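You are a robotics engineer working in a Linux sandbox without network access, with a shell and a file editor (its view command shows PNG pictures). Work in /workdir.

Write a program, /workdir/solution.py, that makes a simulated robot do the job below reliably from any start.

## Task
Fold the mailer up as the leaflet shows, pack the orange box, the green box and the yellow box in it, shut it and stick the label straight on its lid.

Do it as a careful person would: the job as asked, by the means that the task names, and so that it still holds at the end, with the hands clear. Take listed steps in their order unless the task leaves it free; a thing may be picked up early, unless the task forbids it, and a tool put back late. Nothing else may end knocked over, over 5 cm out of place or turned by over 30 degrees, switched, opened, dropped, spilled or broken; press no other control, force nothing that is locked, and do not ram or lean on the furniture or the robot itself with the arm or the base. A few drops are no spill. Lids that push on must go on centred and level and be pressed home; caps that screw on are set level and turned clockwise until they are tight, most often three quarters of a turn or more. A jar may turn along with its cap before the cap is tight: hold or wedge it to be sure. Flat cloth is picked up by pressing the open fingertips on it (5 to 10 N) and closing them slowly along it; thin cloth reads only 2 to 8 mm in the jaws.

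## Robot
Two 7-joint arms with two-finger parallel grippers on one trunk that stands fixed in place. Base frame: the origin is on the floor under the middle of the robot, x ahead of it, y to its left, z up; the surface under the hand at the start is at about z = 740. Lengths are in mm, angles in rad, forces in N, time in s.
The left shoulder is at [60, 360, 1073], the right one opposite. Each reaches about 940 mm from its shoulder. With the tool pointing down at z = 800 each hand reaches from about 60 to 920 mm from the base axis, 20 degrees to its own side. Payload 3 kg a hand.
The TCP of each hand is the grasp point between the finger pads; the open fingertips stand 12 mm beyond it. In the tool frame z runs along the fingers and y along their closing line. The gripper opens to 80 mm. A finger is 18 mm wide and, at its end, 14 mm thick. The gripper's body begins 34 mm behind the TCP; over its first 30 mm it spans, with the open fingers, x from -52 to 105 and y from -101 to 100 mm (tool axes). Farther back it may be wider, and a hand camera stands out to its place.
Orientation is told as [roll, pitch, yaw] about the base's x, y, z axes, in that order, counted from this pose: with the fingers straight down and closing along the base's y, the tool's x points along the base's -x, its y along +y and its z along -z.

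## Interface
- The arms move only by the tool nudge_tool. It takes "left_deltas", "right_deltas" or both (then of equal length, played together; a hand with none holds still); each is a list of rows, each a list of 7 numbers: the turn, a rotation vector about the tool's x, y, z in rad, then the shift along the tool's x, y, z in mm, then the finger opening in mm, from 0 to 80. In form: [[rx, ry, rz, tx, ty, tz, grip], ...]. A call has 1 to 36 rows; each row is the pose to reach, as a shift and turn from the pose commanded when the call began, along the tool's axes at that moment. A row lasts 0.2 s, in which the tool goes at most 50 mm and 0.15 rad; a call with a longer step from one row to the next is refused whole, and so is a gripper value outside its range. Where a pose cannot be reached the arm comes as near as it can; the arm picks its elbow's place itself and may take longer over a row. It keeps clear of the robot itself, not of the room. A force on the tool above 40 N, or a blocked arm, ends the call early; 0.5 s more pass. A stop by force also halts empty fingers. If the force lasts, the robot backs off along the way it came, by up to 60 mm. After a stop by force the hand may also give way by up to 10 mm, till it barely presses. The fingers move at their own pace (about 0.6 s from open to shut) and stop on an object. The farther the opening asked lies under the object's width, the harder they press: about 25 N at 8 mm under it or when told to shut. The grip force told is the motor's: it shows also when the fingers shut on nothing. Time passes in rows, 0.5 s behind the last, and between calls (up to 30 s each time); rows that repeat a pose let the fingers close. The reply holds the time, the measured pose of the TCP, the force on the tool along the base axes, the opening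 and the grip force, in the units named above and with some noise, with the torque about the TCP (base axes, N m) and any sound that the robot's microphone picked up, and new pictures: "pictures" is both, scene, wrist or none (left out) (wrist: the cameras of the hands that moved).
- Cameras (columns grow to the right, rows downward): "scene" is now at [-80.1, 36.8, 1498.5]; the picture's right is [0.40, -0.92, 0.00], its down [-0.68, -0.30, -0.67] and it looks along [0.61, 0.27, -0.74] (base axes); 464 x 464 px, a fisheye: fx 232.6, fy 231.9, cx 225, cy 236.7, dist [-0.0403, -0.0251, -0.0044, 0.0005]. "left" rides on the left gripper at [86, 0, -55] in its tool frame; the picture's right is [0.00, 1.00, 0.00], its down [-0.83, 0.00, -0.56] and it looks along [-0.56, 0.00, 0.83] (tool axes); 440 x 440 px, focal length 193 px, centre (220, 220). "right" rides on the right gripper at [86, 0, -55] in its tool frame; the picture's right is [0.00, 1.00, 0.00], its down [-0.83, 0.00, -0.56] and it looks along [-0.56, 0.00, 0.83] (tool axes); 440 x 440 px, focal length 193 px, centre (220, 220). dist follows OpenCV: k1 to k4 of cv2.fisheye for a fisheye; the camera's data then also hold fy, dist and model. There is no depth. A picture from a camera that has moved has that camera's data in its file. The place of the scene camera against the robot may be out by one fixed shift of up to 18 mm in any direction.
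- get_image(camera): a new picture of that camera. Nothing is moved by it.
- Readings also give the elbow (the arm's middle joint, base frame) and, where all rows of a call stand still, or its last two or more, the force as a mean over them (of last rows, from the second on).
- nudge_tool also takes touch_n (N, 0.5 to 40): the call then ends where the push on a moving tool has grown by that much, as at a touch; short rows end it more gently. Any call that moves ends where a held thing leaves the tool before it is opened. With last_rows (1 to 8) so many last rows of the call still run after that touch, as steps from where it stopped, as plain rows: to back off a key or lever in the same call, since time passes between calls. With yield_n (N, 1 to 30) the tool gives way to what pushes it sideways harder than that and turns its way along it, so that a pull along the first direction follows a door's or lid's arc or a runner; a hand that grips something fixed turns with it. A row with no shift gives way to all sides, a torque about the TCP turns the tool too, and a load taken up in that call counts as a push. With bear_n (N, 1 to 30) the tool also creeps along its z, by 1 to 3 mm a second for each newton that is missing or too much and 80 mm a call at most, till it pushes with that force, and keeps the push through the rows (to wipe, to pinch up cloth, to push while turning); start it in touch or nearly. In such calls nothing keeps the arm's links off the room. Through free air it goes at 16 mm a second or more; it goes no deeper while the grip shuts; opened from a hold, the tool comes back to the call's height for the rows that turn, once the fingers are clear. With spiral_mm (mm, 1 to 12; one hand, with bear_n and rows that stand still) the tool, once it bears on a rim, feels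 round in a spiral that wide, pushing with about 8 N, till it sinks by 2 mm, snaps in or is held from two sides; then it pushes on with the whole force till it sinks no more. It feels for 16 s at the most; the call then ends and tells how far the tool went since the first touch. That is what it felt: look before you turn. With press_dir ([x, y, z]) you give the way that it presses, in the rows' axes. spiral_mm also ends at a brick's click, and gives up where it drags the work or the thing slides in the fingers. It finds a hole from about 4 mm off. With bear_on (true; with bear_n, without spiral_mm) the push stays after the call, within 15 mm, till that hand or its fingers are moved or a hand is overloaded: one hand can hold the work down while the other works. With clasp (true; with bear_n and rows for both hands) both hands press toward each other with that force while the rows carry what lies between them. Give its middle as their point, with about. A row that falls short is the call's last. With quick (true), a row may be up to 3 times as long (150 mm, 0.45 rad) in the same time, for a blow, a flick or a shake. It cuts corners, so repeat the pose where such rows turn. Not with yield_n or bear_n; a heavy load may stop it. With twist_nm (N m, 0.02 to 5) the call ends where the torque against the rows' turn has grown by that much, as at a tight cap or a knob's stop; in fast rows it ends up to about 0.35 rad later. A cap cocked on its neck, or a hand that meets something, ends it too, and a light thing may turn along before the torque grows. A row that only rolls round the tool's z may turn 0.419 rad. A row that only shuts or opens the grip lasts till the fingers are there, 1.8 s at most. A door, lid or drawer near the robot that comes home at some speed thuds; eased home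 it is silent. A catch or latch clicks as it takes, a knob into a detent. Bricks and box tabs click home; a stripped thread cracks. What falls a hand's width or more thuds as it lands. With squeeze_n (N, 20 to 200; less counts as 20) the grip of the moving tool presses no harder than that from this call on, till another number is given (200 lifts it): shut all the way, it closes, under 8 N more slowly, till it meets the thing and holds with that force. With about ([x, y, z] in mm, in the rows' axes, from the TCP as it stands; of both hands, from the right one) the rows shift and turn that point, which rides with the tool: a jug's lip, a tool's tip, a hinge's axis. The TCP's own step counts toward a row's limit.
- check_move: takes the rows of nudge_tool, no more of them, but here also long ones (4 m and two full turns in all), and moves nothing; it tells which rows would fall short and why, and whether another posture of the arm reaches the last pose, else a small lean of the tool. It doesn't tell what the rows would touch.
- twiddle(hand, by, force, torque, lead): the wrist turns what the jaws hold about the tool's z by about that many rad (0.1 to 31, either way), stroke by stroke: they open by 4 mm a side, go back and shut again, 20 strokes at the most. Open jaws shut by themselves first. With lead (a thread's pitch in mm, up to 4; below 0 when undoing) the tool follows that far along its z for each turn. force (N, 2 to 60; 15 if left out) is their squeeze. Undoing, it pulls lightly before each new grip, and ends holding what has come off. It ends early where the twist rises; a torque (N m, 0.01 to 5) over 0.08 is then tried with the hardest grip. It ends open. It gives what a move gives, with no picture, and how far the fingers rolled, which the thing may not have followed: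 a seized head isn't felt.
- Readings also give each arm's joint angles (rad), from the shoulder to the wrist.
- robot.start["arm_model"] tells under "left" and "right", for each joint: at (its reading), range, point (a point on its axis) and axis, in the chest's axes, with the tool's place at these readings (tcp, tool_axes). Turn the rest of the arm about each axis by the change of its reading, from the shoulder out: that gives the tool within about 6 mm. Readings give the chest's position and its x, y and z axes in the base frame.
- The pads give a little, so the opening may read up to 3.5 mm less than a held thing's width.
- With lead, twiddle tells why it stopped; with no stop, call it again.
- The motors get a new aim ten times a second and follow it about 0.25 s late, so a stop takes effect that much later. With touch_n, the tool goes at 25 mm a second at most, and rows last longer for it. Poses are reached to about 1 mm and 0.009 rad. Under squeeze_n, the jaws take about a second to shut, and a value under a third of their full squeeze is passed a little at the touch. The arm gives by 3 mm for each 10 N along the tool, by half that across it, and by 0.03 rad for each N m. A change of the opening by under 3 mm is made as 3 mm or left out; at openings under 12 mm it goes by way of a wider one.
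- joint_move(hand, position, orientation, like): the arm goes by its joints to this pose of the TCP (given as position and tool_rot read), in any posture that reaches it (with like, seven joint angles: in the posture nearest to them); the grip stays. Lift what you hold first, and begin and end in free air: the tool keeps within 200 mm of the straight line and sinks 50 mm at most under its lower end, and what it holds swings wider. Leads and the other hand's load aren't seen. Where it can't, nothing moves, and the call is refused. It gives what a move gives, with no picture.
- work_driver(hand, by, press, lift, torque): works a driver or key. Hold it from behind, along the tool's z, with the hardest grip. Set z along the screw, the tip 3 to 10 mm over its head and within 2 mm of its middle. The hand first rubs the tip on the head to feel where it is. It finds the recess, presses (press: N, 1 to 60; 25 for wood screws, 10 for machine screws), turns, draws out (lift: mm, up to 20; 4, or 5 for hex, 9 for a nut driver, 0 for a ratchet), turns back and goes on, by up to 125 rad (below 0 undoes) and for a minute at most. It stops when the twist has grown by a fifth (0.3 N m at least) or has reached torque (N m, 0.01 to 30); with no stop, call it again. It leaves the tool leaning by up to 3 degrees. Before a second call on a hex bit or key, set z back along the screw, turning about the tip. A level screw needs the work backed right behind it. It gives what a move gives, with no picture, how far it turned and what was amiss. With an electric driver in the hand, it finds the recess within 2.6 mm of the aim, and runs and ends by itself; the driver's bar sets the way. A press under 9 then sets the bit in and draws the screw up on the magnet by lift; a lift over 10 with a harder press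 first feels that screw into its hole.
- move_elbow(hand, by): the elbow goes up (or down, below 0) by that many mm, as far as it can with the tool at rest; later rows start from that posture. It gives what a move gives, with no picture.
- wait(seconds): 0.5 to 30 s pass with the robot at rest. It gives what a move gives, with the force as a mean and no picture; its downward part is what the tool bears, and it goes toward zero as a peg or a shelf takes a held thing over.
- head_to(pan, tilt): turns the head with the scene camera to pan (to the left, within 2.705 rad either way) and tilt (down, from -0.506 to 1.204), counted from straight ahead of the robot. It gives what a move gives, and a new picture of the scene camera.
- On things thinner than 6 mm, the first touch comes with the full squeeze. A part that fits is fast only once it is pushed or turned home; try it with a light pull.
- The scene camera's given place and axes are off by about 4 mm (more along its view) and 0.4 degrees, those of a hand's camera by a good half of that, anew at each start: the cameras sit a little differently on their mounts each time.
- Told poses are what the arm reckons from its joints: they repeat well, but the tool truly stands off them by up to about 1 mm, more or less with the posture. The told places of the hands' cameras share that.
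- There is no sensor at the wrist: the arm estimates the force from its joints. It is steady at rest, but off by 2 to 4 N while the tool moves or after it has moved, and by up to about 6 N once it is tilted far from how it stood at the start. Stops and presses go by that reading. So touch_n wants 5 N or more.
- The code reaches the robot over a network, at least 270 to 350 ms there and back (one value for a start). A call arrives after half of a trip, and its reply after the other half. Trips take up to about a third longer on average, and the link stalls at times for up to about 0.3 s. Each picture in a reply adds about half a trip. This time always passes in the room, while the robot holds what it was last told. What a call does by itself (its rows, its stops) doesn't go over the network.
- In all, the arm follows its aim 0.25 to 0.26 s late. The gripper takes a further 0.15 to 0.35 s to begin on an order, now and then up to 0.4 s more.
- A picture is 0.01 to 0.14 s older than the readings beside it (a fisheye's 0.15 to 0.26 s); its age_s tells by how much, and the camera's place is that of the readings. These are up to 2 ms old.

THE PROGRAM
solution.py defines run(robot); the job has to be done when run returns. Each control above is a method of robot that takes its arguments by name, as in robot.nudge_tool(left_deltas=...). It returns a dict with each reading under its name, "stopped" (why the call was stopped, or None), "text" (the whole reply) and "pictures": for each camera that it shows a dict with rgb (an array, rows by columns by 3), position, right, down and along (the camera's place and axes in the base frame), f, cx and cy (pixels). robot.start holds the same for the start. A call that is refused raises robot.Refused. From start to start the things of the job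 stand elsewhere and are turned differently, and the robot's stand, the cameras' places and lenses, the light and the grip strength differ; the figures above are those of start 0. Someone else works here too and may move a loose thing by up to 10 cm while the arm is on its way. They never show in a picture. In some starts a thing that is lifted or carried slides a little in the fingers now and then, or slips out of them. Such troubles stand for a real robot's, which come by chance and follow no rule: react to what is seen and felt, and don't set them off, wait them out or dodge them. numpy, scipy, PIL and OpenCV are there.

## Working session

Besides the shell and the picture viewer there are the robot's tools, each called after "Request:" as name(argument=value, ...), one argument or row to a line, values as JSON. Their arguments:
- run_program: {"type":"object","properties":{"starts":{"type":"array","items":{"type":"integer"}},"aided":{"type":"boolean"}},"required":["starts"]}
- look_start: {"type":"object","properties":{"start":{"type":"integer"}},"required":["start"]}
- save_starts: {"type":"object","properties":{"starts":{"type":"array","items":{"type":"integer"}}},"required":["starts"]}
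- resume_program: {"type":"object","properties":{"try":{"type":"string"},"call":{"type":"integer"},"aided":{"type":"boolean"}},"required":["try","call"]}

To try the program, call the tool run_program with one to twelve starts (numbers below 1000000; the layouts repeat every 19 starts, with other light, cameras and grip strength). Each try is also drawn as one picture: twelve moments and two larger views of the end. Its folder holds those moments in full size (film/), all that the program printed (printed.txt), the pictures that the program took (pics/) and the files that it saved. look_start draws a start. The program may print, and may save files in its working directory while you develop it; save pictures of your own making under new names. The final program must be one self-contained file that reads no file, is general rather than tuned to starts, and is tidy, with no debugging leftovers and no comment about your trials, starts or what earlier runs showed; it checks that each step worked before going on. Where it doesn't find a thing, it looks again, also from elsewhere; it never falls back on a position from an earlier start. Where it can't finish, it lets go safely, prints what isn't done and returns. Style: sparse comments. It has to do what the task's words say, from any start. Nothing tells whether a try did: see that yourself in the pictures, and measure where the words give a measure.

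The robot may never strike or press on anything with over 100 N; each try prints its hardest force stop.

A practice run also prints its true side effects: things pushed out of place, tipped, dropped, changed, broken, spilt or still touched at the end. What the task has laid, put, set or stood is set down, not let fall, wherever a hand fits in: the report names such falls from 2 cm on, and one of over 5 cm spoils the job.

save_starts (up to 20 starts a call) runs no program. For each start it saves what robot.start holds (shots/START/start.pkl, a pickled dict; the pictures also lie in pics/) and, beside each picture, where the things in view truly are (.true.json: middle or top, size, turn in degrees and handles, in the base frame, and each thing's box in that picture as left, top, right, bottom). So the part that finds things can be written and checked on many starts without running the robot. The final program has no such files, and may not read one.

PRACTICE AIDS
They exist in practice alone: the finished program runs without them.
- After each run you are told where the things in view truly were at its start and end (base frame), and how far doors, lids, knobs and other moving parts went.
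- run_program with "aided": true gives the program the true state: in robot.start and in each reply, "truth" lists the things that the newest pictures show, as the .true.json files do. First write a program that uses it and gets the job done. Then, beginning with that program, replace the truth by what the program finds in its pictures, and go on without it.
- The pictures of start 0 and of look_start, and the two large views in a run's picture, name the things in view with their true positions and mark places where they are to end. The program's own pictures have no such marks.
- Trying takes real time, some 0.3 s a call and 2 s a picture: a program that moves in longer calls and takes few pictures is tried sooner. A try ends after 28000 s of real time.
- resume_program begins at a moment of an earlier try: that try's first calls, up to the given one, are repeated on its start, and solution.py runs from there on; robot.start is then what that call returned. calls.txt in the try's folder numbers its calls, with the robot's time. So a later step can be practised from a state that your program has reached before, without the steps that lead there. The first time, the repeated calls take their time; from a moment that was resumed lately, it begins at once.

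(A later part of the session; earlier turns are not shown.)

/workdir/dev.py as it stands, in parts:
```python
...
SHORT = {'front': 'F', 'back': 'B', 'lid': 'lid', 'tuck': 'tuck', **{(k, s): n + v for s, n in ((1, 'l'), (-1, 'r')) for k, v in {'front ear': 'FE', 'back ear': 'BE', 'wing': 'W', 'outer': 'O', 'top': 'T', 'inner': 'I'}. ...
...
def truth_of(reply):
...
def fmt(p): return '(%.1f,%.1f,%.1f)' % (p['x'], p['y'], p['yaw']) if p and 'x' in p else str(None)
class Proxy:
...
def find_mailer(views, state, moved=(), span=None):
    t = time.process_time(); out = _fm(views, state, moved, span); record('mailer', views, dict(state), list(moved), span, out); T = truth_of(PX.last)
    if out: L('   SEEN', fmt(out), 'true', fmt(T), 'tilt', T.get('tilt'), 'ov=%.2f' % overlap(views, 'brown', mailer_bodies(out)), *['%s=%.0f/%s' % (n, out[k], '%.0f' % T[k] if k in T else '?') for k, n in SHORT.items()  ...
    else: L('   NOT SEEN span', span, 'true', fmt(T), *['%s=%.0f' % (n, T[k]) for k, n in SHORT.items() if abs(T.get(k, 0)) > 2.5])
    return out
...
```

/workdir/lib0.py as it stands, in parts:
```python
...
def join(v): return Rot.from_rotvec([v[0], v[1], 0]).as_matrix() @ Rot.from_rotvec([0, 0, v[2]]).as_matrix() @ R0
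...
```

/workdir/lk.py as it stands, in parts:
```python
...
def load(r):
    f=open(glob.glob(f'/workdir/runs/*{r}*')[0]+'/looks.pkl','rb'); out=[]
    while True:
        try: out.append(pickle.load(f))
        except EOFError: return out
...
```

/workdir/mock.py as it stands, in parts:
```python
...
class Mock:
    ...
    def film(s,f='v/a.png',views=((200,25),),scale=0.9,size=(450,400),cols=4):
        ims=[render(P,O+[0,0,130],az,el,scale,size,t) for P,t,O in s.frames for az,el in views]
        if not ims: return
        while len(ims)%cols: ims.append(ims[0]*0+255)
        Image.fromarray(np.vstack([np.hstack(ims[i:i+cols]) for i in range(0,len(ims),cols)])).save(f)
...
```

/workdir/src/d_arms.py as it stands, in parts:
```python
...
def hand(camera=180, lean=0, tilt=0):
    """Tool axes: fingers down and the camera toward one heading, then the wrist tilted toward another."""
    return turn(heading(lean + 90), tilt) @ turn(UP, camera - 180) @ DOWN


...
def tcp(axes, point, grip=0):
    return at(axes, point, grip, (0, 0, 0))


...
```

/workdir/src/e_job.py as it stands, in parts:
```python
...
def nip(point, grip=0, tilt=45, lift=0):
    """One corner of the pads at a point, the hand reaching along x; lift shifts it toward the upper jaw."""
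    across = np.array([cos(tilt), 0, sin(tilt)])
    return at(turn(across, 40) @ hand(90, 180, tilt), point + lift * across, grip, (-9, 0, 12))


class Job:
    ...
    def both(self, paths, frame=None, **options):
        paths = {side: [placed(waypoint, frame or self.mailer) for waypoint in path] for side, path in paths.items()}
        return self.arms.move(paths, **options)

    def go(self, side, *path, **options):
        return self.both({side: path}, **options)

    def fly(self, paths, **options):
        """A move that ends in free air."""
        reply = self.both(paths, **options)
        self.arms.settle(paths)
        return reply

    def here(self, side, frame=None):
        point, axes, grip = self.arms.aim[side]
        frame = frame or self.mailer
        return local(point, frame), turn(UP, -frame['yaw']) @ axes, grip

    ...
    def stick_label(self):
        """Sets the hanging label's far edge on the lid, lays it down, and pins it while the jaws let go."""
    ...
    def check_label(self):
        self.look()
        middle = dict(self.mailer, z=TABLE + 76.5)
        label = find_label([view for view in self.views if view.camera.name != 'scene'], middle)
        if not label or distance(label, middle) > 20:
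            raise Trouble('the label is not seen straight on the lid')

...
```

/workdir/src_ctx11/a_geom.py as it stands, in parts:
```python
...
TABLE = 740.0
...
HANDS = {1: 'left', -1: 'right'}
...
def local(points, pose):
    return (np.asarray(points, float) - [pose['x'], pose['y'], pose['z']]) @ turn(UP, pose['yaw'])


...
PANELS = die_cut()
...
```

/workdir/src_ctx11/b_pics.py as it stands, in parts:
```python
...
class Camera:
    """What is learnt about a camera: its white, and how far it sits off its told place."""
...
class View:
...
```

View /workdir/runs/105_start39/film.png

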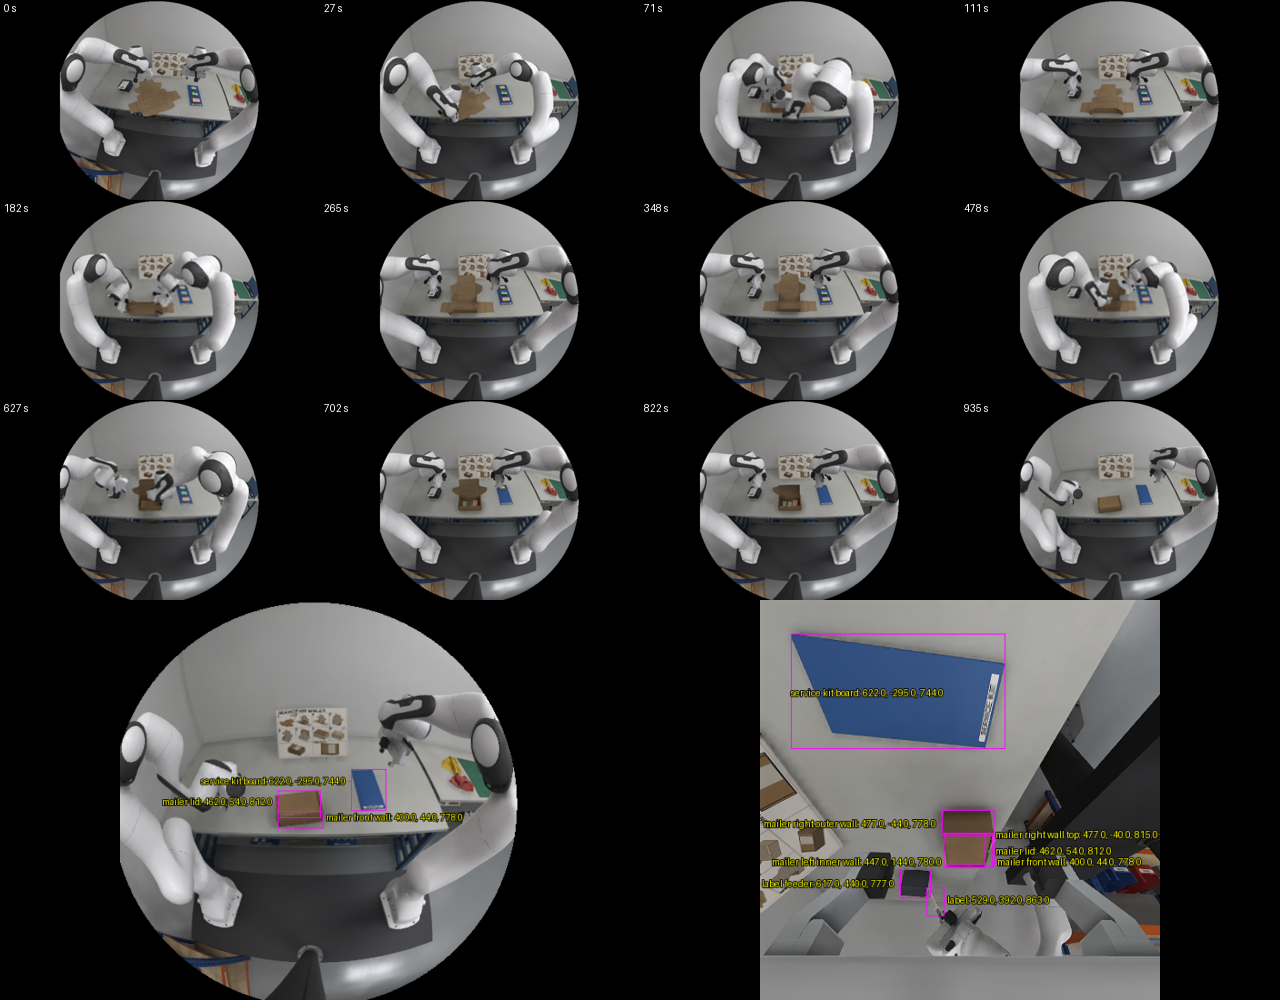

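View /workdir/runs/105_start40/film.png

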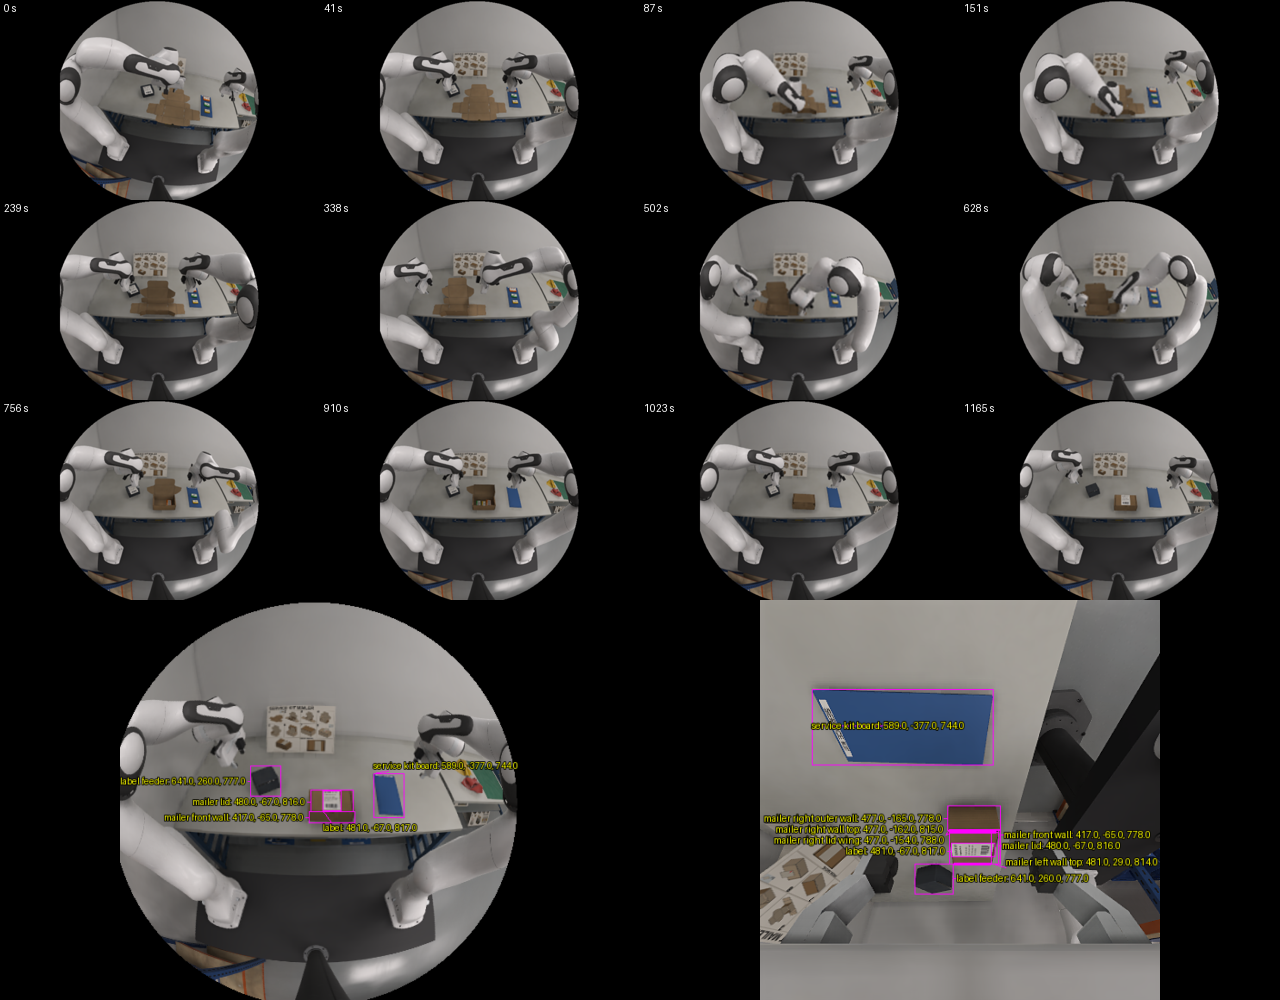

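```bash
cd /workdir && ls runs/105_start40/pics/*.png | xargs -n1 basename | tr '\n' ' '; echo; awk '{printf "%s:%s:%s ", $1,$2,substr($4,1,1)}' runs/105_start40/calls.txt; cat mont.py; cat runs/105_start40/printed.txt
```

```text
000_left.png 000_right.png 000_scene.png 001_scene.png 002_left.png 002_right.png 002_scene.png 003_left.png 003_right.png 003_scene.png 004_left.png 004_right.png 004_scene.png 005_left.png 005_right.png 005_scene.png 006_left.png 006_right.png 006_scene.png 013_left.png 013_right.png 013_scene.png 026_left.png 026_right.png 026_scene.png 036_left.png 036_right.png 036_scene.png 045_left.png 045_right.png 045_scene.png 054_left.png 054_right.png 054_scene.png 078_left.png 078_right.png 078_scene.png 102_left.png 102_right.png 102_scene.png 110_left.png 110_right.png 110_scene.png 133_left.png 133_right.png 133_scene.png 144_left.png 144_right.png 144_scene.png 180_left.png 180_right.png 180_scene.png 190_left.png 190_right.png 190_scene.png 226_left.png 226_right.png 226_scene.png 233_left.png 233_right.png 233_scene.png 235_right.png 236_right.png 237_right.png 240_right.png 244_left.png 244_right.png 244_scene.png 248_right.png 249_right.png 250_right.png 253_right.png 257_left.png 257_right.png 257_scene.png 261_right.png 262_right.png 263_right.png 266_right.png 270_left.png 270_right.png 270_scene.png 279_left.png 279_right.png 279_scene.png 289_left.png 289_right.png 289_scene.png 296_left.png 296_right.png 296_scene.png 306_left.png 306_right.png 306_scene.png 319_left.png 319_right.png 319_scene.png 332_left.png 332_right.png 332_scene.png 334_left.png 335_left.png 360_left.png 360_right.png 360_scene.png 
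1:1.6:h 2:5.6:n 3:11.3:n 4:15.6:n 5:24.1:n 6:26.6:n 7:28.9:n 8:30.8:n 9:32.8:n 10:35.1:n 11:37.5:n 12:40.8:n 13:47.1:n 14:48.3:n 15:51.6:n 16:59.7:n 17:60.8:n 18:69.6:w 19:73.8:n 20:75.3:n 21:80.2:n 22:86.7:n 23:89.9:n 24:93.0:n 25:94.7:n 26:98.0:n 27:100.5:n 28:103.5:n 29:113.1:n 30:114.9:n 31:116.6:n 32:118.9:n 33:123.8:n 34:126.4:n 35:132.1:n 36:138.3:n 37:141.6:n 38:145.4:n 39:147.3:n 40:150.6:n 41:153.1:n 42:155.5:n 43:165.1:n 44:167.0:n 45:170.5:n 46:174.8:n 47:180.7:n 48:183.3:n 49:185.0:n 50:189.3:n 51:191.5:n 52:192.6:n 53:194.8:n 54:196.3:n 55:204.4:n 56:206.0:n 57:226.9:w 58:230.7:n 59:232.6:n 60:239.0:n 61:245.0:n 62:247.3:n 63:248.5:n 64:255.6:n 65:257.7:n 66:260.3:n 67:262.1:n 68:264.6:n 69:268.3:n 70:272.9:n 71:277.0:n 72:279.4:n 73:281.7:n 74:284.9:n 75:286.2:n 76:292.1:w 77:293.8:n 78:299.6:w 79:302.4:n 80:304.3:n 81:311.0:n 82:319.3:n 83:322.1:n 84:327.9:n 85:329.7:n 86:333.0:n 87:335.5:n 88:337.9:n 89:340.2:n 90:346.1:j 91:350.5:n 92:352.8:n 93:354.0:n 94:360.3:n 95:362.8:n 96:366.5:n 97:370.4:n 98:374.5:n 99:377.0:n 100:379.7:n 101:383.0:n 102:384.2:n 103:390.1:w 104:391.8:n 105:397.7:w 106:400.7:n 107:402.6:n 108:409.2:n 109:417.4:n 110:419.8:n 111:421.1:n 112:427.6:n 113:432.9:n 114:436.2:n 115:438.6:n 116:440.7:n 117:443.3:n 118:450.7:n 119:454.9:n 120:457.4:n 121:458.6:n 122:460.4:n 123:462.0:n 124:463.7:n 125:467.1:n 126:471.6:n 127:476.1:n 128:480.9:n 129:483.6:n 130:487.6:n 131:493.1:n 132:496.8:n 133:502.2:n 134:503.9:n 135:512.0:n 136:514.2:n 137:517.1:n 138:519.2:n 139:520.3:n 140:522.9:n 141:526.2:n 142:528.3:n 143:529.7:n 144:533.2:n 145:535.9:n 146:541.9:n 147:544.4:n 148:547.7:n 149:549.1:n 150:551.0:n 151:556.7:n 152:564.0:n 153:566.3:n 154:567.5:n 155:574.6:n 156:578.0:n 157:584.2:n 158:587.0:n 159:588.8:n 160:595.5:n 161:601.5:n 162:603.8:n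 163:605.0:n 164:607.2:n 165:608.9:n 166:610.8:n 167:614.2:n 168:618.7:n 169:623.1:n 170:628.0:n 171:631.4:n 172:635.3:n 173:640.8:n 174:645.2:n 175:650.4:n 176:652.0:n 177:660.1:n 178:662.4:n 179:665.2:n 180:666.9:n 181:668.1:n 182:669.4:n 183:670.2:n 184:671.7:n 185:672.8:n 186:674.1:n 187:675.1:n 188:677.2:n 189:680.2:n 190:684.0:n 191:687.8:n 192:691.5:n 193:693.3:n 194:697.6:n 195:702.9:n 196:706.6:n 197:713.7:n 198:715.4:n 199:718.4:n 200:720.8:n 201:724.0:n 202:727.1:n 203:729.4:n 204:731.8:n 205:733.5:n 206:737.8:n 207:739.5:n 208:742.9:n 209:745.6:n 210:747.8:n 211:751.8:n 212:755.9:n 213:758.2:n 214:760.5:j 215:763.3:n 216:765.2:n 217:767.4:n 218:769.1:n 219:773.5:n 220:775.2:n 221:778.5:n 222:781.7:n 223:783.9:n 224:788.0:n 225:792.1:n 226:794.4:n 227:796.9:j 228:799.6:n 229:801.5:n 230:803.8:n 231:805.6:n 232:810.0:n 233:811.6:n 234:815.3:n 235:818.3:n 236:820.6:n 237:824.6:n 238:828.7:n 239:836.5:n 240:838.8:n 241:840.0:n 242:846.9:n 243:850.2:n 244:857.3:n 245:860.0:n 246:861.9:n 247:868.3:n 248:876.4:n 249:878.7:n 250:880.0:n 251:886.6:n 252:889.9:n 253:892.7:n 254:897.6:w 255:901.5:n 256:903.5:n 257:910.1:n 258:914.1:n 259:917.5:n 260:919.2:n 261:921.0:n 262:924.3:n 263:926.8:n 264:929.2:n 265:937.3:n 266:939.6:n 267:940.9:n 268:948.3:n 269:951.5:n 270:955.6:n 271:960.5:w 272:964.5:n 273:966.4:n 274:973.3:n 275:977.3:n 276:984.4:n 277:986.4:n 278:987.6:n 279:989.9:n 280:995.0:n 281:1000.3:n 282:1002.6:n 283:1007.6:n 284:1011.1:n 285:1014.7:n 286:1016.6:n 287:1023.3:n 288:1025.7:n 289:1032.6:n 290:1035.1:n 291:1036.3:n 292:1038.8:n 293:1043.8:n 294:1048.5:n 295:1050.7:n 296:1055.7:n 297:1059.2:n 298:1062.0:n 299:1063.9:n 300:1070.3:n 301:1073.5:n 302:1078.0:n 303:1079.5:n 304:1083.9:n 305:1088.1:n 306:1093.4:n 307:1099.7:n 308:1102.6:n 309:1106.2:n 310:1108.1:n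 311:1110.1:n 312:1112.6:n 313:1114.5:n 314:1115.5:n 315:1117.3:n 316:1122.4:n 317:1127.4:n 318:1132.7:n 319:1135.1:n 320:1137.3:n 321:1139.9:n 322:1142.2:n 323:1144.7:n 324:1146.9:n 325:1149.4:n 326:1151.7:n 327:1156.0:n 328:1158.2:n 329:1160.7:j 330:1162.4:n 331:1164.7:j import sys
from PIL import Image
out=sys.argv[1]; cols=int(sys.argv[2]); size=int(sys.argv[3]); fs=sys.argv[4:]
ims=[Image.open(f).convert('RGB') for f in fs]
ims=[i.resize((size,int(size*i.height/i.width)),Image.LANCZOS) for i in ims]
h=max(i.height for i in ims)
M=Image.new('RGB',(cols*size,h*((len(ims)+cols-1)//cols)))
for k,i in enumerate(ims): M.paste(i,((k%cols)*size,(k//cols)*h))
M.save(out)
The mailer is folded, packed, shut and labelled.
```

```bash
cd /workdir && python3 - <<'E'
from PIL import Image, ImageDraw
R='runs/105_start40/pics/'
ns=['279','289','296','306','319','332']
M=Image.new('RGB',(6*260,3*260))
for i,n in enumerate(ns):
    for j,c in enumerate(['left','right','scene']):
        im=Image.open(R+f'{n}_{c}.png').convert('RGB')
        im=im.crop((130,120,310,300)) if c!='scene' else im.crop((190,190,300,300))
        im=im.resize((260,260),Image.LANCZOS); ImageDraw.Draw(im).text((3,3),n+c,fill='yellow')
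        M.paste(im,(i*260,j*260))
M.save('v/a.png')
E
```

```text
(no output)
```

View /workdir/v/a.png

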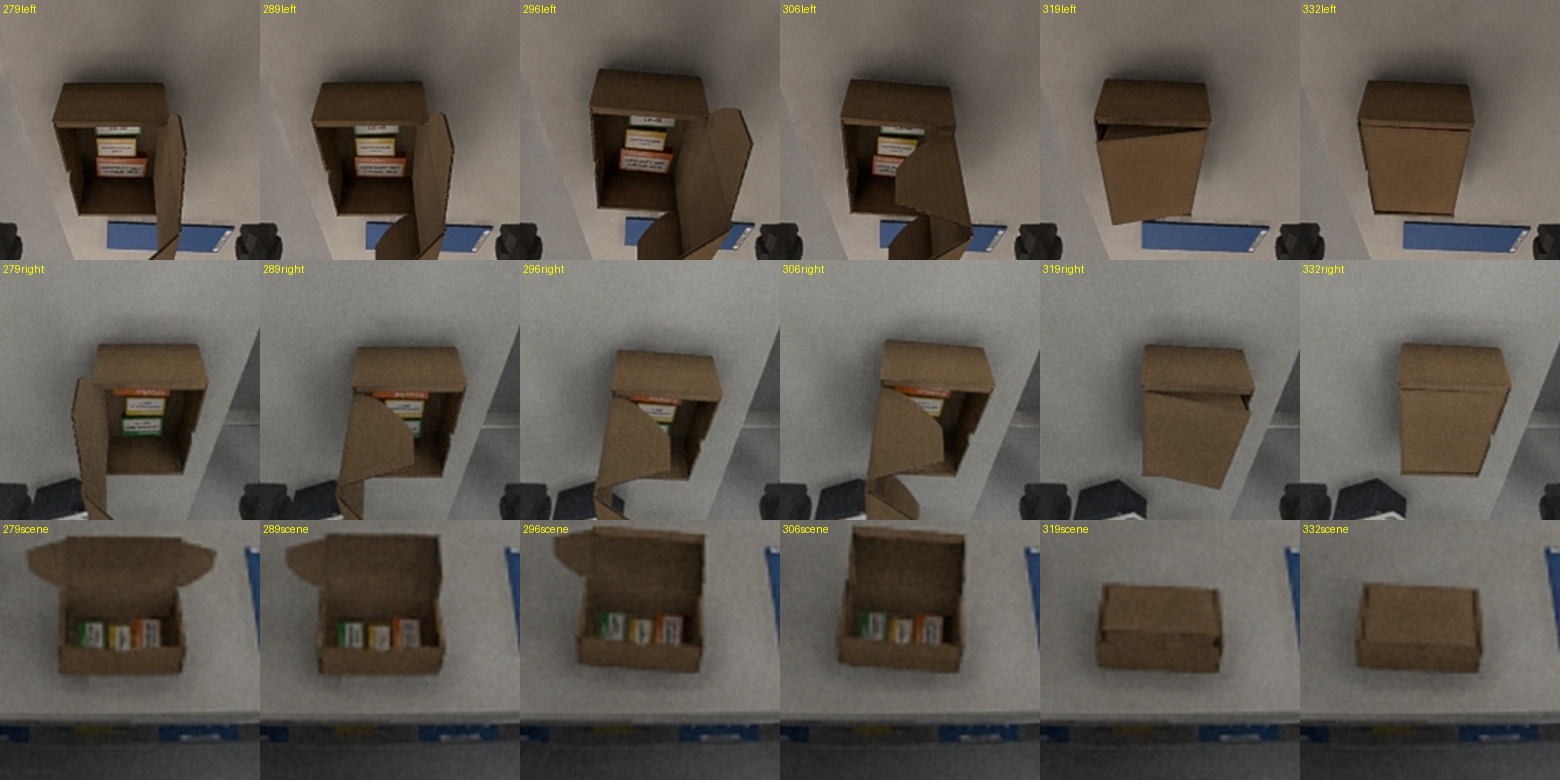

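```bash
cd /workdir && cat > snap.py <<'E'

def run(robot):
    T = {}
    for c in ('scene', 'left', 'right'): T.update(truth_of(robot.get_image(camera=c)))
    print(robot.start['text'][:700])
    print(fmt(T), 'tilt', T.get('tilt'), *['%s=%.1f' % (n, T[k]) for k, n in SHORT.items() if abs(T.get(k, 0)) > 2.5])
    for c in ('left', 'right'):
        for t in robot.get_image(camera=c).get('truth') or []:
            if 'wing' in t['name'] or 'lid' in t['name'] or 'tuck' in t['name'] or t['name'] == 'label': print(t['name'], local(t['centre'], dict(x=T['x'], y=T['y'], z=TABLE, yaw=T['yaw'])).round(1), t.get('now'), t['yaw'], t['tilt'])
E
python3 build.py x=snap.py
```

```text
(no output)
```

Request:
resume_program(
  try="105_start40",
  call=287,
  aided=true,
)

```text
start 40: the program crashed; ended at 1018 s after 4 calls; force stops 3, the hardest at 45 N; side effects: none; picture: runs/106_start40/film.png
truly, at the start (base frame, mm): mailer middle [455.0, -37.0, 741.0], turned -91.0 degrees; orange box middle [673.0, -384.0, 756.0], turned 88.0 degrees; mailer inside top [459.0, -37.0, 743.0], turned -91.0 degrees; green box middle [590.0, -376.0, 756.0], turned 81.0 degrees; yellow box middle [506.0, -368.0, 756.0], turned 87.0 degrees; label middle [618.0, 248.0, 815.0], turned -61.0 degrees; service kit board middle [589.0, -376.0, 744.0], turned 85.0 degrees; mailer left front ear middle [360.0, 87.0, 741.0], turned to -0.0 degrees (shut 90.0, open 0.0); mailer left outer wall middle [457.0, 98.0, 741.0], turned to 0.0 degrees (shut 90.0, open 0.0); mailer front wall middle [357.0, -36.0, 741.0], turned to 0.0 degrees (shut 90.0, open 0.0); mailer left wall top middle [458.0, 138.0, 741.0], turned to 0.0 degrees (shut 90.0, open 0.0); mailer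 left inner wall middle [458.0, 177.0, 741.0], turned to 0.0 degrees (shut 90.0, open 0.0); mailer right inner wall middle [452.0, -251.0, 741.0], turned to 0.0 degrees (shut 90.0, open 0.0); mailer left back ear middle [554.0, 84.0, 741.0], turned to 0.0 degrees (shut 90.0, open 0.0); mailer back wall middle [553.0, -39.0, 741.0], turned to -0.0 degrees (shut 90.0, open 0.0); mailer right wall top middle [453.0, -212.0, 741.0], turned to 0.0 degrees (shut 90.0, open 0.0)
truly, at the end (base frame, mm): mailer middle [475.0, -65.0, 741.0], turned -82.0 degrees; orange box middle [477.0, -99.0, 751.0], turned -8.0 degrees; mailer inside top [479.0, -65.0, 743.0], turned -82.0 degrees; green box middle [489.0, -17.0, 751.0], turned -3.0 degrees; yellow box middle [479.0, -58.0, 751.0], turned -7.0 degrees; label middle [618.0, 248.0, 815.0], turned -61.0 degrees; mailer right lid wing middle [518.0, -166.0, 868.0], turned to 45.0 degrees (shut 90.0, open 0.0); mailer tuck flap middle [474.0, -65.0, 928.0], turned to 80.2 degrees (shut 90.0, open 0.0); mailer lid middle [522.0, -58.0, 873.0], turned to 14.7 degrees (shut 90.0, open 0.0); mailer right back ear middle [522.0, -156.0, 777.0], turned to 86.4 degrees (shut 90.0, open 0.0); mailer right front ear middle [455.0, -169.0, 777.0], turned to 79.7 degrees (shut 90.0, open 0.0); mailer right inner wall middle [506.0, -277.0, 742.0], turned to 0.1 degrees (shut 90.0, open 0.0); mailer left lid wing middle [497.0, 52.0, 871.0], turned to 17.6 degrees (shut 90.0, open 0.0); mailer right wall top middle [500.0, -238.0, 742.0], turned to 0.1 degrees (shut 90.0, open 0.0); mailer right outer wall middle [494.0, -199.0, 742.0], turned to 0.0 degrees (shut 90.0, open 0.0); service kit board middle [602.0, -410.0, 744.0], turned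 95.0 degrees
truly, parts that move: mailer left front ear turns from 90 (shut) to 0 (open) degrees: -0 at the start, -41 to 147 on the way, 89.5 at the end; mailer left outer wall turns from 90 (shut) to 0 (open) degrees: 0 at the start, -0.1 to 90.4 on the way, 89.6 at the end; mailer front wall turns from 90 (shut) to 0 (open) degrees: 0 at the start, 0 to 151.6 on the way, 89.2 at the end; mailer left wall top turns from 90 (shut) to 0 (open) degrees: 0 at the start, -0.9 to 94.9 on the way, 91 at the end; mailer left inner wall turns from 90 (shut) to 0 (open) degrees: 0 at the start, -0.1 to 132.6 on the way, 87.5 at the end; mailer right inner wall turns from 90 (shut) to 0 (open) degrees: 0 at the start, 0 to 1.2 on the way, 0.1 at the end; mailer left back ear turns from 90 (shut) to 0 (open) degrees: 0 at the start, -18.1 to 146.1 on the way, 89.6 at the end; mailer back wall turns from 90 (shut) to 0 (open) degrees: -0 at the start, -0 to 144 on the way, 89.6 at the end
clock: 1015.0
left_position: [530.8, 138.2, 1112.0]
left_tool_rot: [0.044, -0.23, -1.571]
left_ft_force: [-1.2, -0.6, 1.0]
left_wrist_torque: [0.04, -0.4, 0.1]
left_width: 80.0
left_grip_force: 0.0
left_joint angles: [0.916, -0.206, -0.504, 2.208, 0.112, 0.984, -1.206]
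left_elbow: [95.1, 379.1, 1397.0]
right_position: [522.4, -267.3, 997.4]
right_tool_rot: [0.033, -0.234, 1.553]
right_ft_force: [0.7, -2.1, -1.2]
right_wrist_torque: [0.3, -0.04, -0.02]
right_width: 79.8
right_grip_force: 0.0
right_joint angles: [0.271, -0.126, -0.138, 2.424, 0.29, 0.86, -1.614]
right_elbow: [102.9, -360.1, 1397.1]
left joints allow a turn about the tool's z of: [3.142, -3.316]
right joints allow a turn about 
(475.0,-65.0,8.0) tilt 0 B=90.1 lid=14.7 tuck=80.2 lW=17.6 rFE=79.7 rBE=86.4 rW=45.0
label [185.2 290.1  75. ] None -61.0 0
Traceback (most recent call last):
  File "solution.py", line 1545, in run
    if 'wing' in t['name'] or 'lid' in t['name'] or 'tuck' in t['name'] or t['name'] == 'label': print(t['name'], local(t['centre'], dict(x=T['x'], y=T['y'], z=TABLE, yaw=T['yaw'])).round(1), t.get('now'), t['yaw'], t['tilt'])
                                                                                                                                                                                                              ~^^^^^^^
KeyError: 'yaw'
```

```bash
cd /workdir && cat lk.py; cat > pv.py <<'E'
"""offline views of a final-build run"""
import json,glob,numpy as np,cv2
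from PIL import Image
exec(''.join(open(f).read() for f in sorted(glob.glob('/workdir/src/*.py'))))
def pic(R,n,c):
    d=json.load(open(f'{R}/pics/{n:03d}_{c}.json')); d['rgb']=np.array(Image.open(f'{R}/pics/{n:03d}_{c}.png').convert('RGB')); return d
def cams(R): return {c:Camera(c,pic(R,0,c)) for c in ('left','right','scene')}
def vs(R,C,n,cs=('left','right','scene')): return [View(C[c],pic(R,n,c),None if c=='scene' else 80) for c in cs]
E
cat runs/105_start40/pics/306_left.json
```

```text
import pickle,glob,cv2,numpy as np,types,sys
src=''.join(open(f).read() for f in sorted(glob.glob('/workdir/src/*.py')))
m=types.ModuleType('m'); exec(compile(src,'m','exec'),m.__dict__)
def load(r):
    f=open(glob.glob(f'/workdir/runs/*{r}*')[0]+'/looks.pkl','rb'); out=[]
    while True:
        try: out.append(pickle.load(f))
        except EOFError: return out
def states(r): return pickle.load(open(glob.glob(f'/workdir/runs/*{r}*')[0]+'/states.pkl','rb'))
def views(d):
    cams={}
    for n,c in d['cams'].items(): cams[n]=m.Camera.__new__(m.Camera); cams[n].__dict__.update(c)
    return [m.View(cams[n],{**p,'rgb':cv2.imdecode(p['rgb'],1)},o) for n,p,o in d['pics']]
def show(rows,name='a'):
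    R=[]
    for row in rows:
        ims=[]
        for im in row:
            if im.ndim==2: im=np.dstack([np.uint8(np.clip(im,0,1)*255)]*3)
            ims.append(cv2.resize(np.uint8(im),(440,440)))
        R.append(np.hstack(ims))
    w=max(r.shape[1] for r in R); R=[np.pad(r,((0,0),(0,w-r.shape[1]),(0,0))) for r in R]
    cv2.imwrite(f'/workdir/v/{name}.png',np.vstack(R)[...,::-1])
def tint(v):
    im=v.picture['rgb'].copy()//2
    for k,c in (('orange',(255,0,0)),('green',(0,255,0)),('yellow',(255,255,0))): im[v.maps[k]>0]=c
    return im
{"position": [517.1, 243.3, 1039.0], "right": [1.0, 0.0041, -0.0001], "down": [0.0029, -0.6908, 0.7229], "along": [0.0028, -0.7229, -0.6908], "f": 193.2, "cx": 220.0, "cy": 220.0, "age_s": 0.026}
```

```bash
cd /workdir && python3 - <<'E'
from PIL import Image, ImageDraw, ImageEnhance
R='runs/105_start40/pics/'
ns=['306','319','332','360']
M=Image.new('RGB',(4*400,2*400))
for i,n in enumerate(ns):
    for j,c in enumerate(['left','right']):
        im=Image.open(R+f'{n}_{c}.png').convert('RGB')
        im=im.crop((150,160,290,300)) if c=='left' else im.crop((165,160,305,300))
        im=ImageEnhance.Brightness(im.resize((400,400),Image.LANCZOS)).enhance(1.7); ImageDraw.Draw(im).text((3,3),n+c,fill='red')
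        M.paste(im,(i*400,j*400))
M.save('v/a.png')
E
```

```text
(no output)
```

View /workdir/v/a.png

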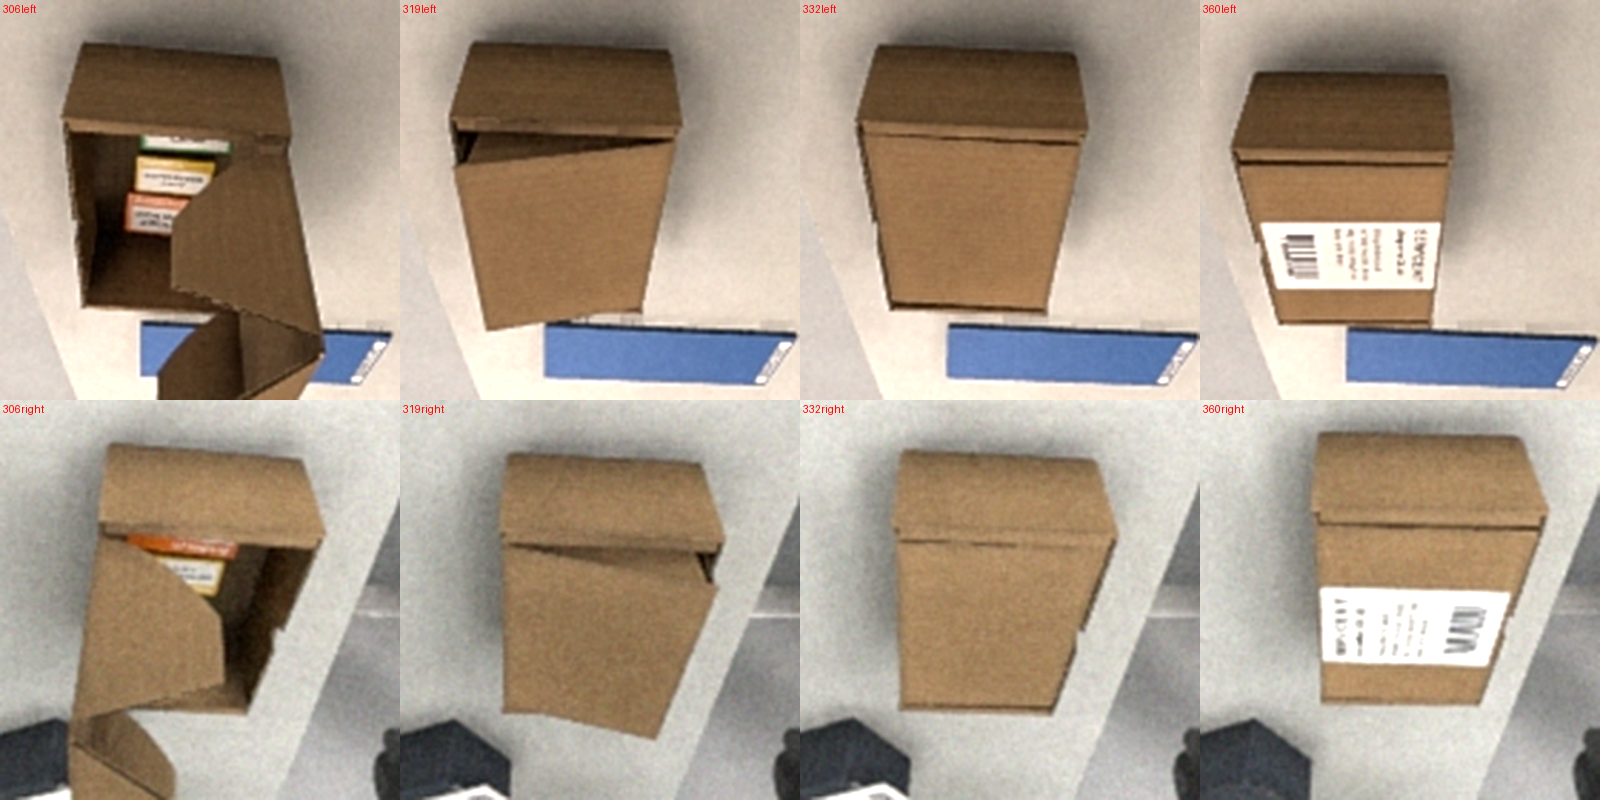

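```bash
cd /workdir && python3 - <<'E'
from PIL import Image
im=Image.open('runs/105_start40/film.png').crop((760,800,1160,900)).resize((1600,400),Image.LANCZOS); im.save('v/a.png')
from pv import *
R='runs/105_start40'; C=cams(R)
st=dict(dict.fromkeys(list(PANELS)[1:],0.0),x=479.,y=-67.,z=740.,yaw=-1.)
for s in HANDS: st.update({('outer',s):90.,('top',s):88.,('inner',s):92.,('front ear',s):90.,('back ear',s):90.})
st.update(front=90.,back=90.,tuck=51.)
for n,upd in ((279,{}),(289,{('wing',-1):90.}),(296,{}),(306,{('wing',1):90.}),(319,{'lid':80.,'tuck':89.}),(332,{'lid':90.}),(360,{})):
    st.update(upd); r=find_mailer(vs(R,C,n),st,['lid','tuck',('wing',1),('wing',-1)] if n<310 else ['lid','back'],(100,100) if n==279 else None)
    print(n,r and {k:round(float(v),1) for k,v in r.items() if k in('x','y','yaw','lid','tuck','back','front',('wing',1),('wing',-1))}); st=r or st
E
```

```text
279 {'front': 91.5, 'back': 88.5, 'lid': 2.5, 'tuck': 48.2, ('wing', 1): 1.4, ('wing', -1): -1.1, 'x': 483.9, 'y': -53.6, 'yaw': -0.3}
289 {'front': 91.4, 'back': 90.3, 'lid': -1.8, 'tuck': 48.7, ('wing', 1): -1.4, ('wing', -1): 78.1, 'x': 484.1, 'y': -50.6, 'yaw': -0.3}
296 {'front': 92.1, 'back': 90.1, 'lid': -2.1, 'tuck': 61.6, ('wing', 1): -2.1, ('wing', -1): 82.6, 'x': 495.4, 'y': -53.8, 'yaw': -5.3}
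306 {'front': 91.8, 'back': 90.0, 'lid': -1.5, 'tuck': 60.4, ('wing', 1): 92.8, ('wing', -1): 76.9, 'x': 496.0, 'y': -55.6, 'yaw': -5.9}
319 {'front': 88.2, 'back': 91.3, 'lid': 77.3, 'tuck': 90.1, ('wing', 1): 92.9, ('wing', -1): 76.8, 'x': 492.4, 'y': -52.9, 'yaw': -3.2}
332 {'front': 90.5, 'back': 90.9, 'lid': 86.4, 'tuck': 89.2, ('wing', 1): 92.9, ('wing', -1): 76.8, 'x': 491.9, 'y': -51.4, 'yaw': -3.3}
360 {'front': 89.8, 'back': 90.7, 'lid': 85.8, 'tuck': 88.2, ('wing', 1): 92.8, ('wing', -1): 76.8, 'x': 478.4, 'y': -65.3, 'yaw': -1.8}
```

View /workdir/v/a.png

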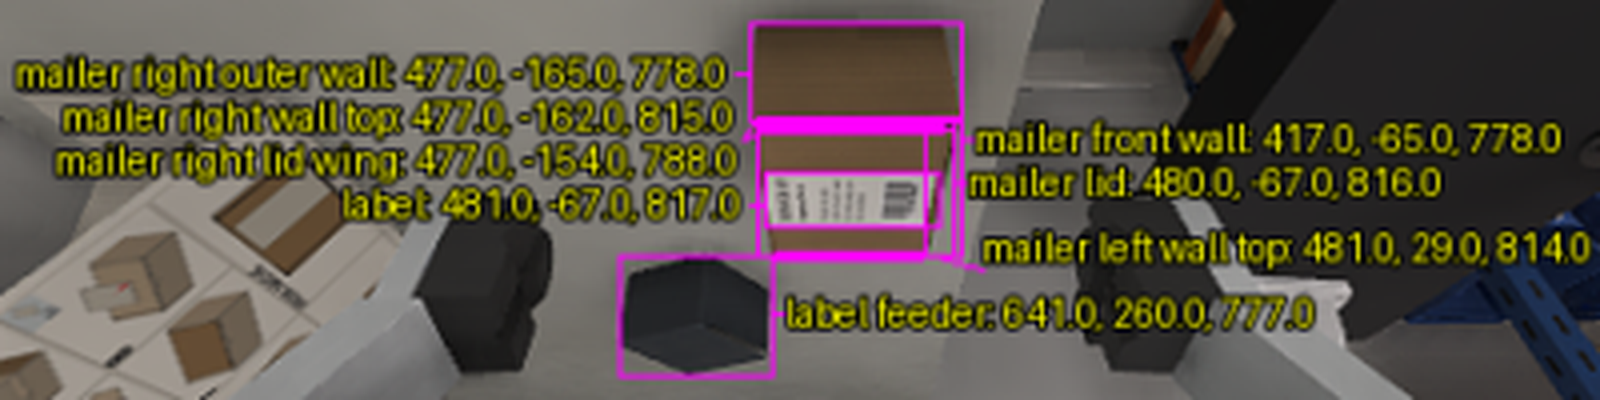

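```bash
cd /workdir && cat > snap.py <<'E'

def run(robot):
    print(robot.start['text'][:600])
    T = {}
    for c in ('scene', 'left', 'right'): T.update(truth_of(robot.get_image(camera=c)))
    print(fmt(T), 'tilt', T.get('tilt'), *['%s=%.1f' % (n, T[k]) for k, n in SHORT.items() if abs(T.get(k, 0)) > 2.5])
    print(T.get('label'))
E
python3 build.py x=snap.py
```

```text
(no output)
```

Request:
resume_program(
  try="105_start39",
  call=258,
  aided=true,
)

```text
start 39: the program ran to its end; ended at 933 s after 3 calls; force stops 0; side effects: sk label is still touched; picture: runs/107_start39/film.png
truly, at the start (base frame, mm): mailer middle [483.0, 99.0, 741.0], turned -61.0 degrees; orange box middle [537.0, -299.0, 756.0], turned -84.0 degrees; mailer inside top [486.0, 101.0, 743.0], turned -61.0 degrees; green box middle [621.0, -295.0, 756.0], turned -91.0 degrees; yellow box middle [705.0, -290.0, 756.0], turned -85.0 degrees; label middle [591.0, 443.0, 815.0], turned -96.0 degrees; mailer left back ear middle [507.0, 254.0, 741.0], turned to 0.0 degrees (shut 90.0, open 0.0); mailer left outer wall middle [417.0, 217.0, 741.0], turned to 0.0 degrees (shut 90.0, open 0.0); mailer back wall middle [568.0, 147.0, 741.0], turned to -0.0 degrees (shut 90.0, open 0.0); mailer left wall top middle [397.0, 252.0, 741.0], turned to 0.0 degrees (shut 90.0, open 0.0); mailer left lid wing middle [597.0, 294.0, 741.0], turned to 0.0 degrees (shut 90.0, open 0.0); mailer left inner wall middle [378.0, 286.0, 741.0], turned to 0.0 degrees (shut 90.0, open 0.0); mailer right inner wall middle [588.0, -87.0, 741.0], turned to 0.0 degrees (shut 90.0, open 0.0); service kit board middle [622.0, -295.0, 744.0], turned -87.0 degrees; mailer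 lid middle [652.0, 195.0, 741.0], turned to -0.0 degrees (shut 90.0, open 0.0); mailer left front ear middle [339.0, 159.0, 741.0], turned to -0.0 degrees (shut 90.0, open 0.0)
truly, at the end (base frame, mm): label middle [600.0, 442.0, 833.0], turned -96.0 degrees; label feeder middle [617.0, 440.0, 777.0], turned -96.0 degrees; service kit board middle [622.0, -295.0, 744.0], turned -87.0 degrees; mailer left inner wall middle [447.0, 144.0, 780.0], turned to 100.4 degrees (shut 90.0, open 0.0); mailer right wall top middle [477.0, -40.0, 815.0], turned to 87.8 degrees (shut 90.0, open 0.0); mailer right outer wall middle [477.0, -44.0, 778.0], turned to 89.6 degrees (shut 90.0, open 0.0); mailer lid middle [462.0, 54.0, 812.0], turned to 91.2 degrees (shut 90.0, open 0.0); mailer front wall middle [400.0, 44.0, 778.0], turned to 89.3 degrees (shut 90.0, open 0.0)
truly, parts that move: mailer left back ear turns from 90 (shut) to 0 (open) degrees: 0 at the start, -18.5 to 149.1 on the way, 89.6 at the end; mailer left outer wall turns from 90 (shut) to 0 (open) degrees: 0 at the start, -0.9 to 90.4 on the way, 89.7 at the end; mailer back wall turns from 90 (shut) to 0 (open) degrees: -0 at the start, -0 to 144.2 on the way, 91 at the end; mailer left wall top turns from 90 (shut) to 0 (open) degrees: 0 at the start, -1.1 to 82.9 on the way, 78.9 at the end; mailer left lid wing turns from 90 (shut) to 0 (open) degrees: 0 at the start, -1.4 to 154.9 on the way, 90.2 at the end; mailer left inner wall turns from 90 (shut) to 0 (open) degrees: 0 at the start, 0 to 134 on the way, 100.4 at the end; mailer right inner wall turns from 90 (shut) to 0 (open) degrees: 0 at the start, 0 to 132.7 on the way, 91.6 at the end; mailer lid turns from 90 (shut) to 0 (open) degrees: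 -0 at the start, -3.1 to 91.2 on the way, 91.2 at the end
clock: 931.3
left_position: [549.5, 445.4, 851.4]
left_tool_rot: [0.914, 0.471, -1.143]
left_ft_force: [-3.6, 0.7, 0.1]
left_wrist_torque: [-0.29, -0.24, -0.47]
left_width: 0.4
left_grip_force: 24.0
left_joint angles: [0.939, 0.459, -0.967, 2.463, -2.199, 0.456, 0.901]
left_elbow: [221.8, 253.1, 1335.9]
right_position: [540.0, -309.1, 1020.0]
right_tool_rot: [0.005, -0.206, 1.73]
right_ft_force: [-0.7, 2.2, 2.0]
right_wrist_torque: [-0.49, -0.06, 0.13]
right_width: 79.5
right_grip_force: 0.1
right_joint angles: [0.314, -0.119, -0.265, 2.342, 0.215, 0.951, -1.806]
right_elbow: [106.0, -367.9, 1
(461.0,54.0,9.0) tilt 0 F=89.3 B=91.0 lid=91.2 lFE=89.6 lBE=89.6 lW=90.2 lO=89.7 lT=78.9 lI=100.4 rFE=89.5 rBE=89.6 rW=90.0 rO=89.6 rT=87.8 rI=91.6
{'name': 'label', 'centre': [600.0, 442.0, 833.0], 'size': [76.0, 114.0, 0.0], 'yaw': -96.0, 'tilt': 13, 'foot_top_z': [815.0, 851.0]}
```

```bash
cd /workdir && cat > x1.py <<'E'

def run(robot):
    global PX
    PX = px = Proxy(robot, 258); px.start = dict(robot.start, pictures={})
    job = px.job = Job(px)
    rep = job.fly({-1: [job.here(-1)]}, pictures='both')
    for c in ('scene', 'left', 'right'): job.cameras[c] = Camera(c, robot.get_image(camera=c)['pictures'][c])
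    for s in HANDS: job.mailer.update({('outer',s):90.,('top',s):88.,('inner',s):92.,('front ear',s):90.,('back ear',s):90.,('wing',s):90.})
    job.mailer.update(front=90., back=91., tuck=89., lid=91., x=461., y=54., yaw=9.)
    job.label = dict(x=591., y=443., z=TABLE + 75.5, yaw=-6.)
    end = np.array([-41.0, 0, 0])
    def show(r):
        t = truth_of(r).get('label'); print(r['left_width'], r['left_position'], t)
    show(job.go(1, nip(end + (39, 0, 104)), frame=job.label, step=5, pictures='both'))
    show(job.both({1: [nip(np.array([-3., 0, 180]))] * 2, -1: [tcp(hand(-90, -90, 12), (20, -204, 264), 80)]}, step=12, pictures='both'))
    job.stick_label()
    job.check_label()
E
python3 build.py x=x1.py
```

```text
(no output)
```

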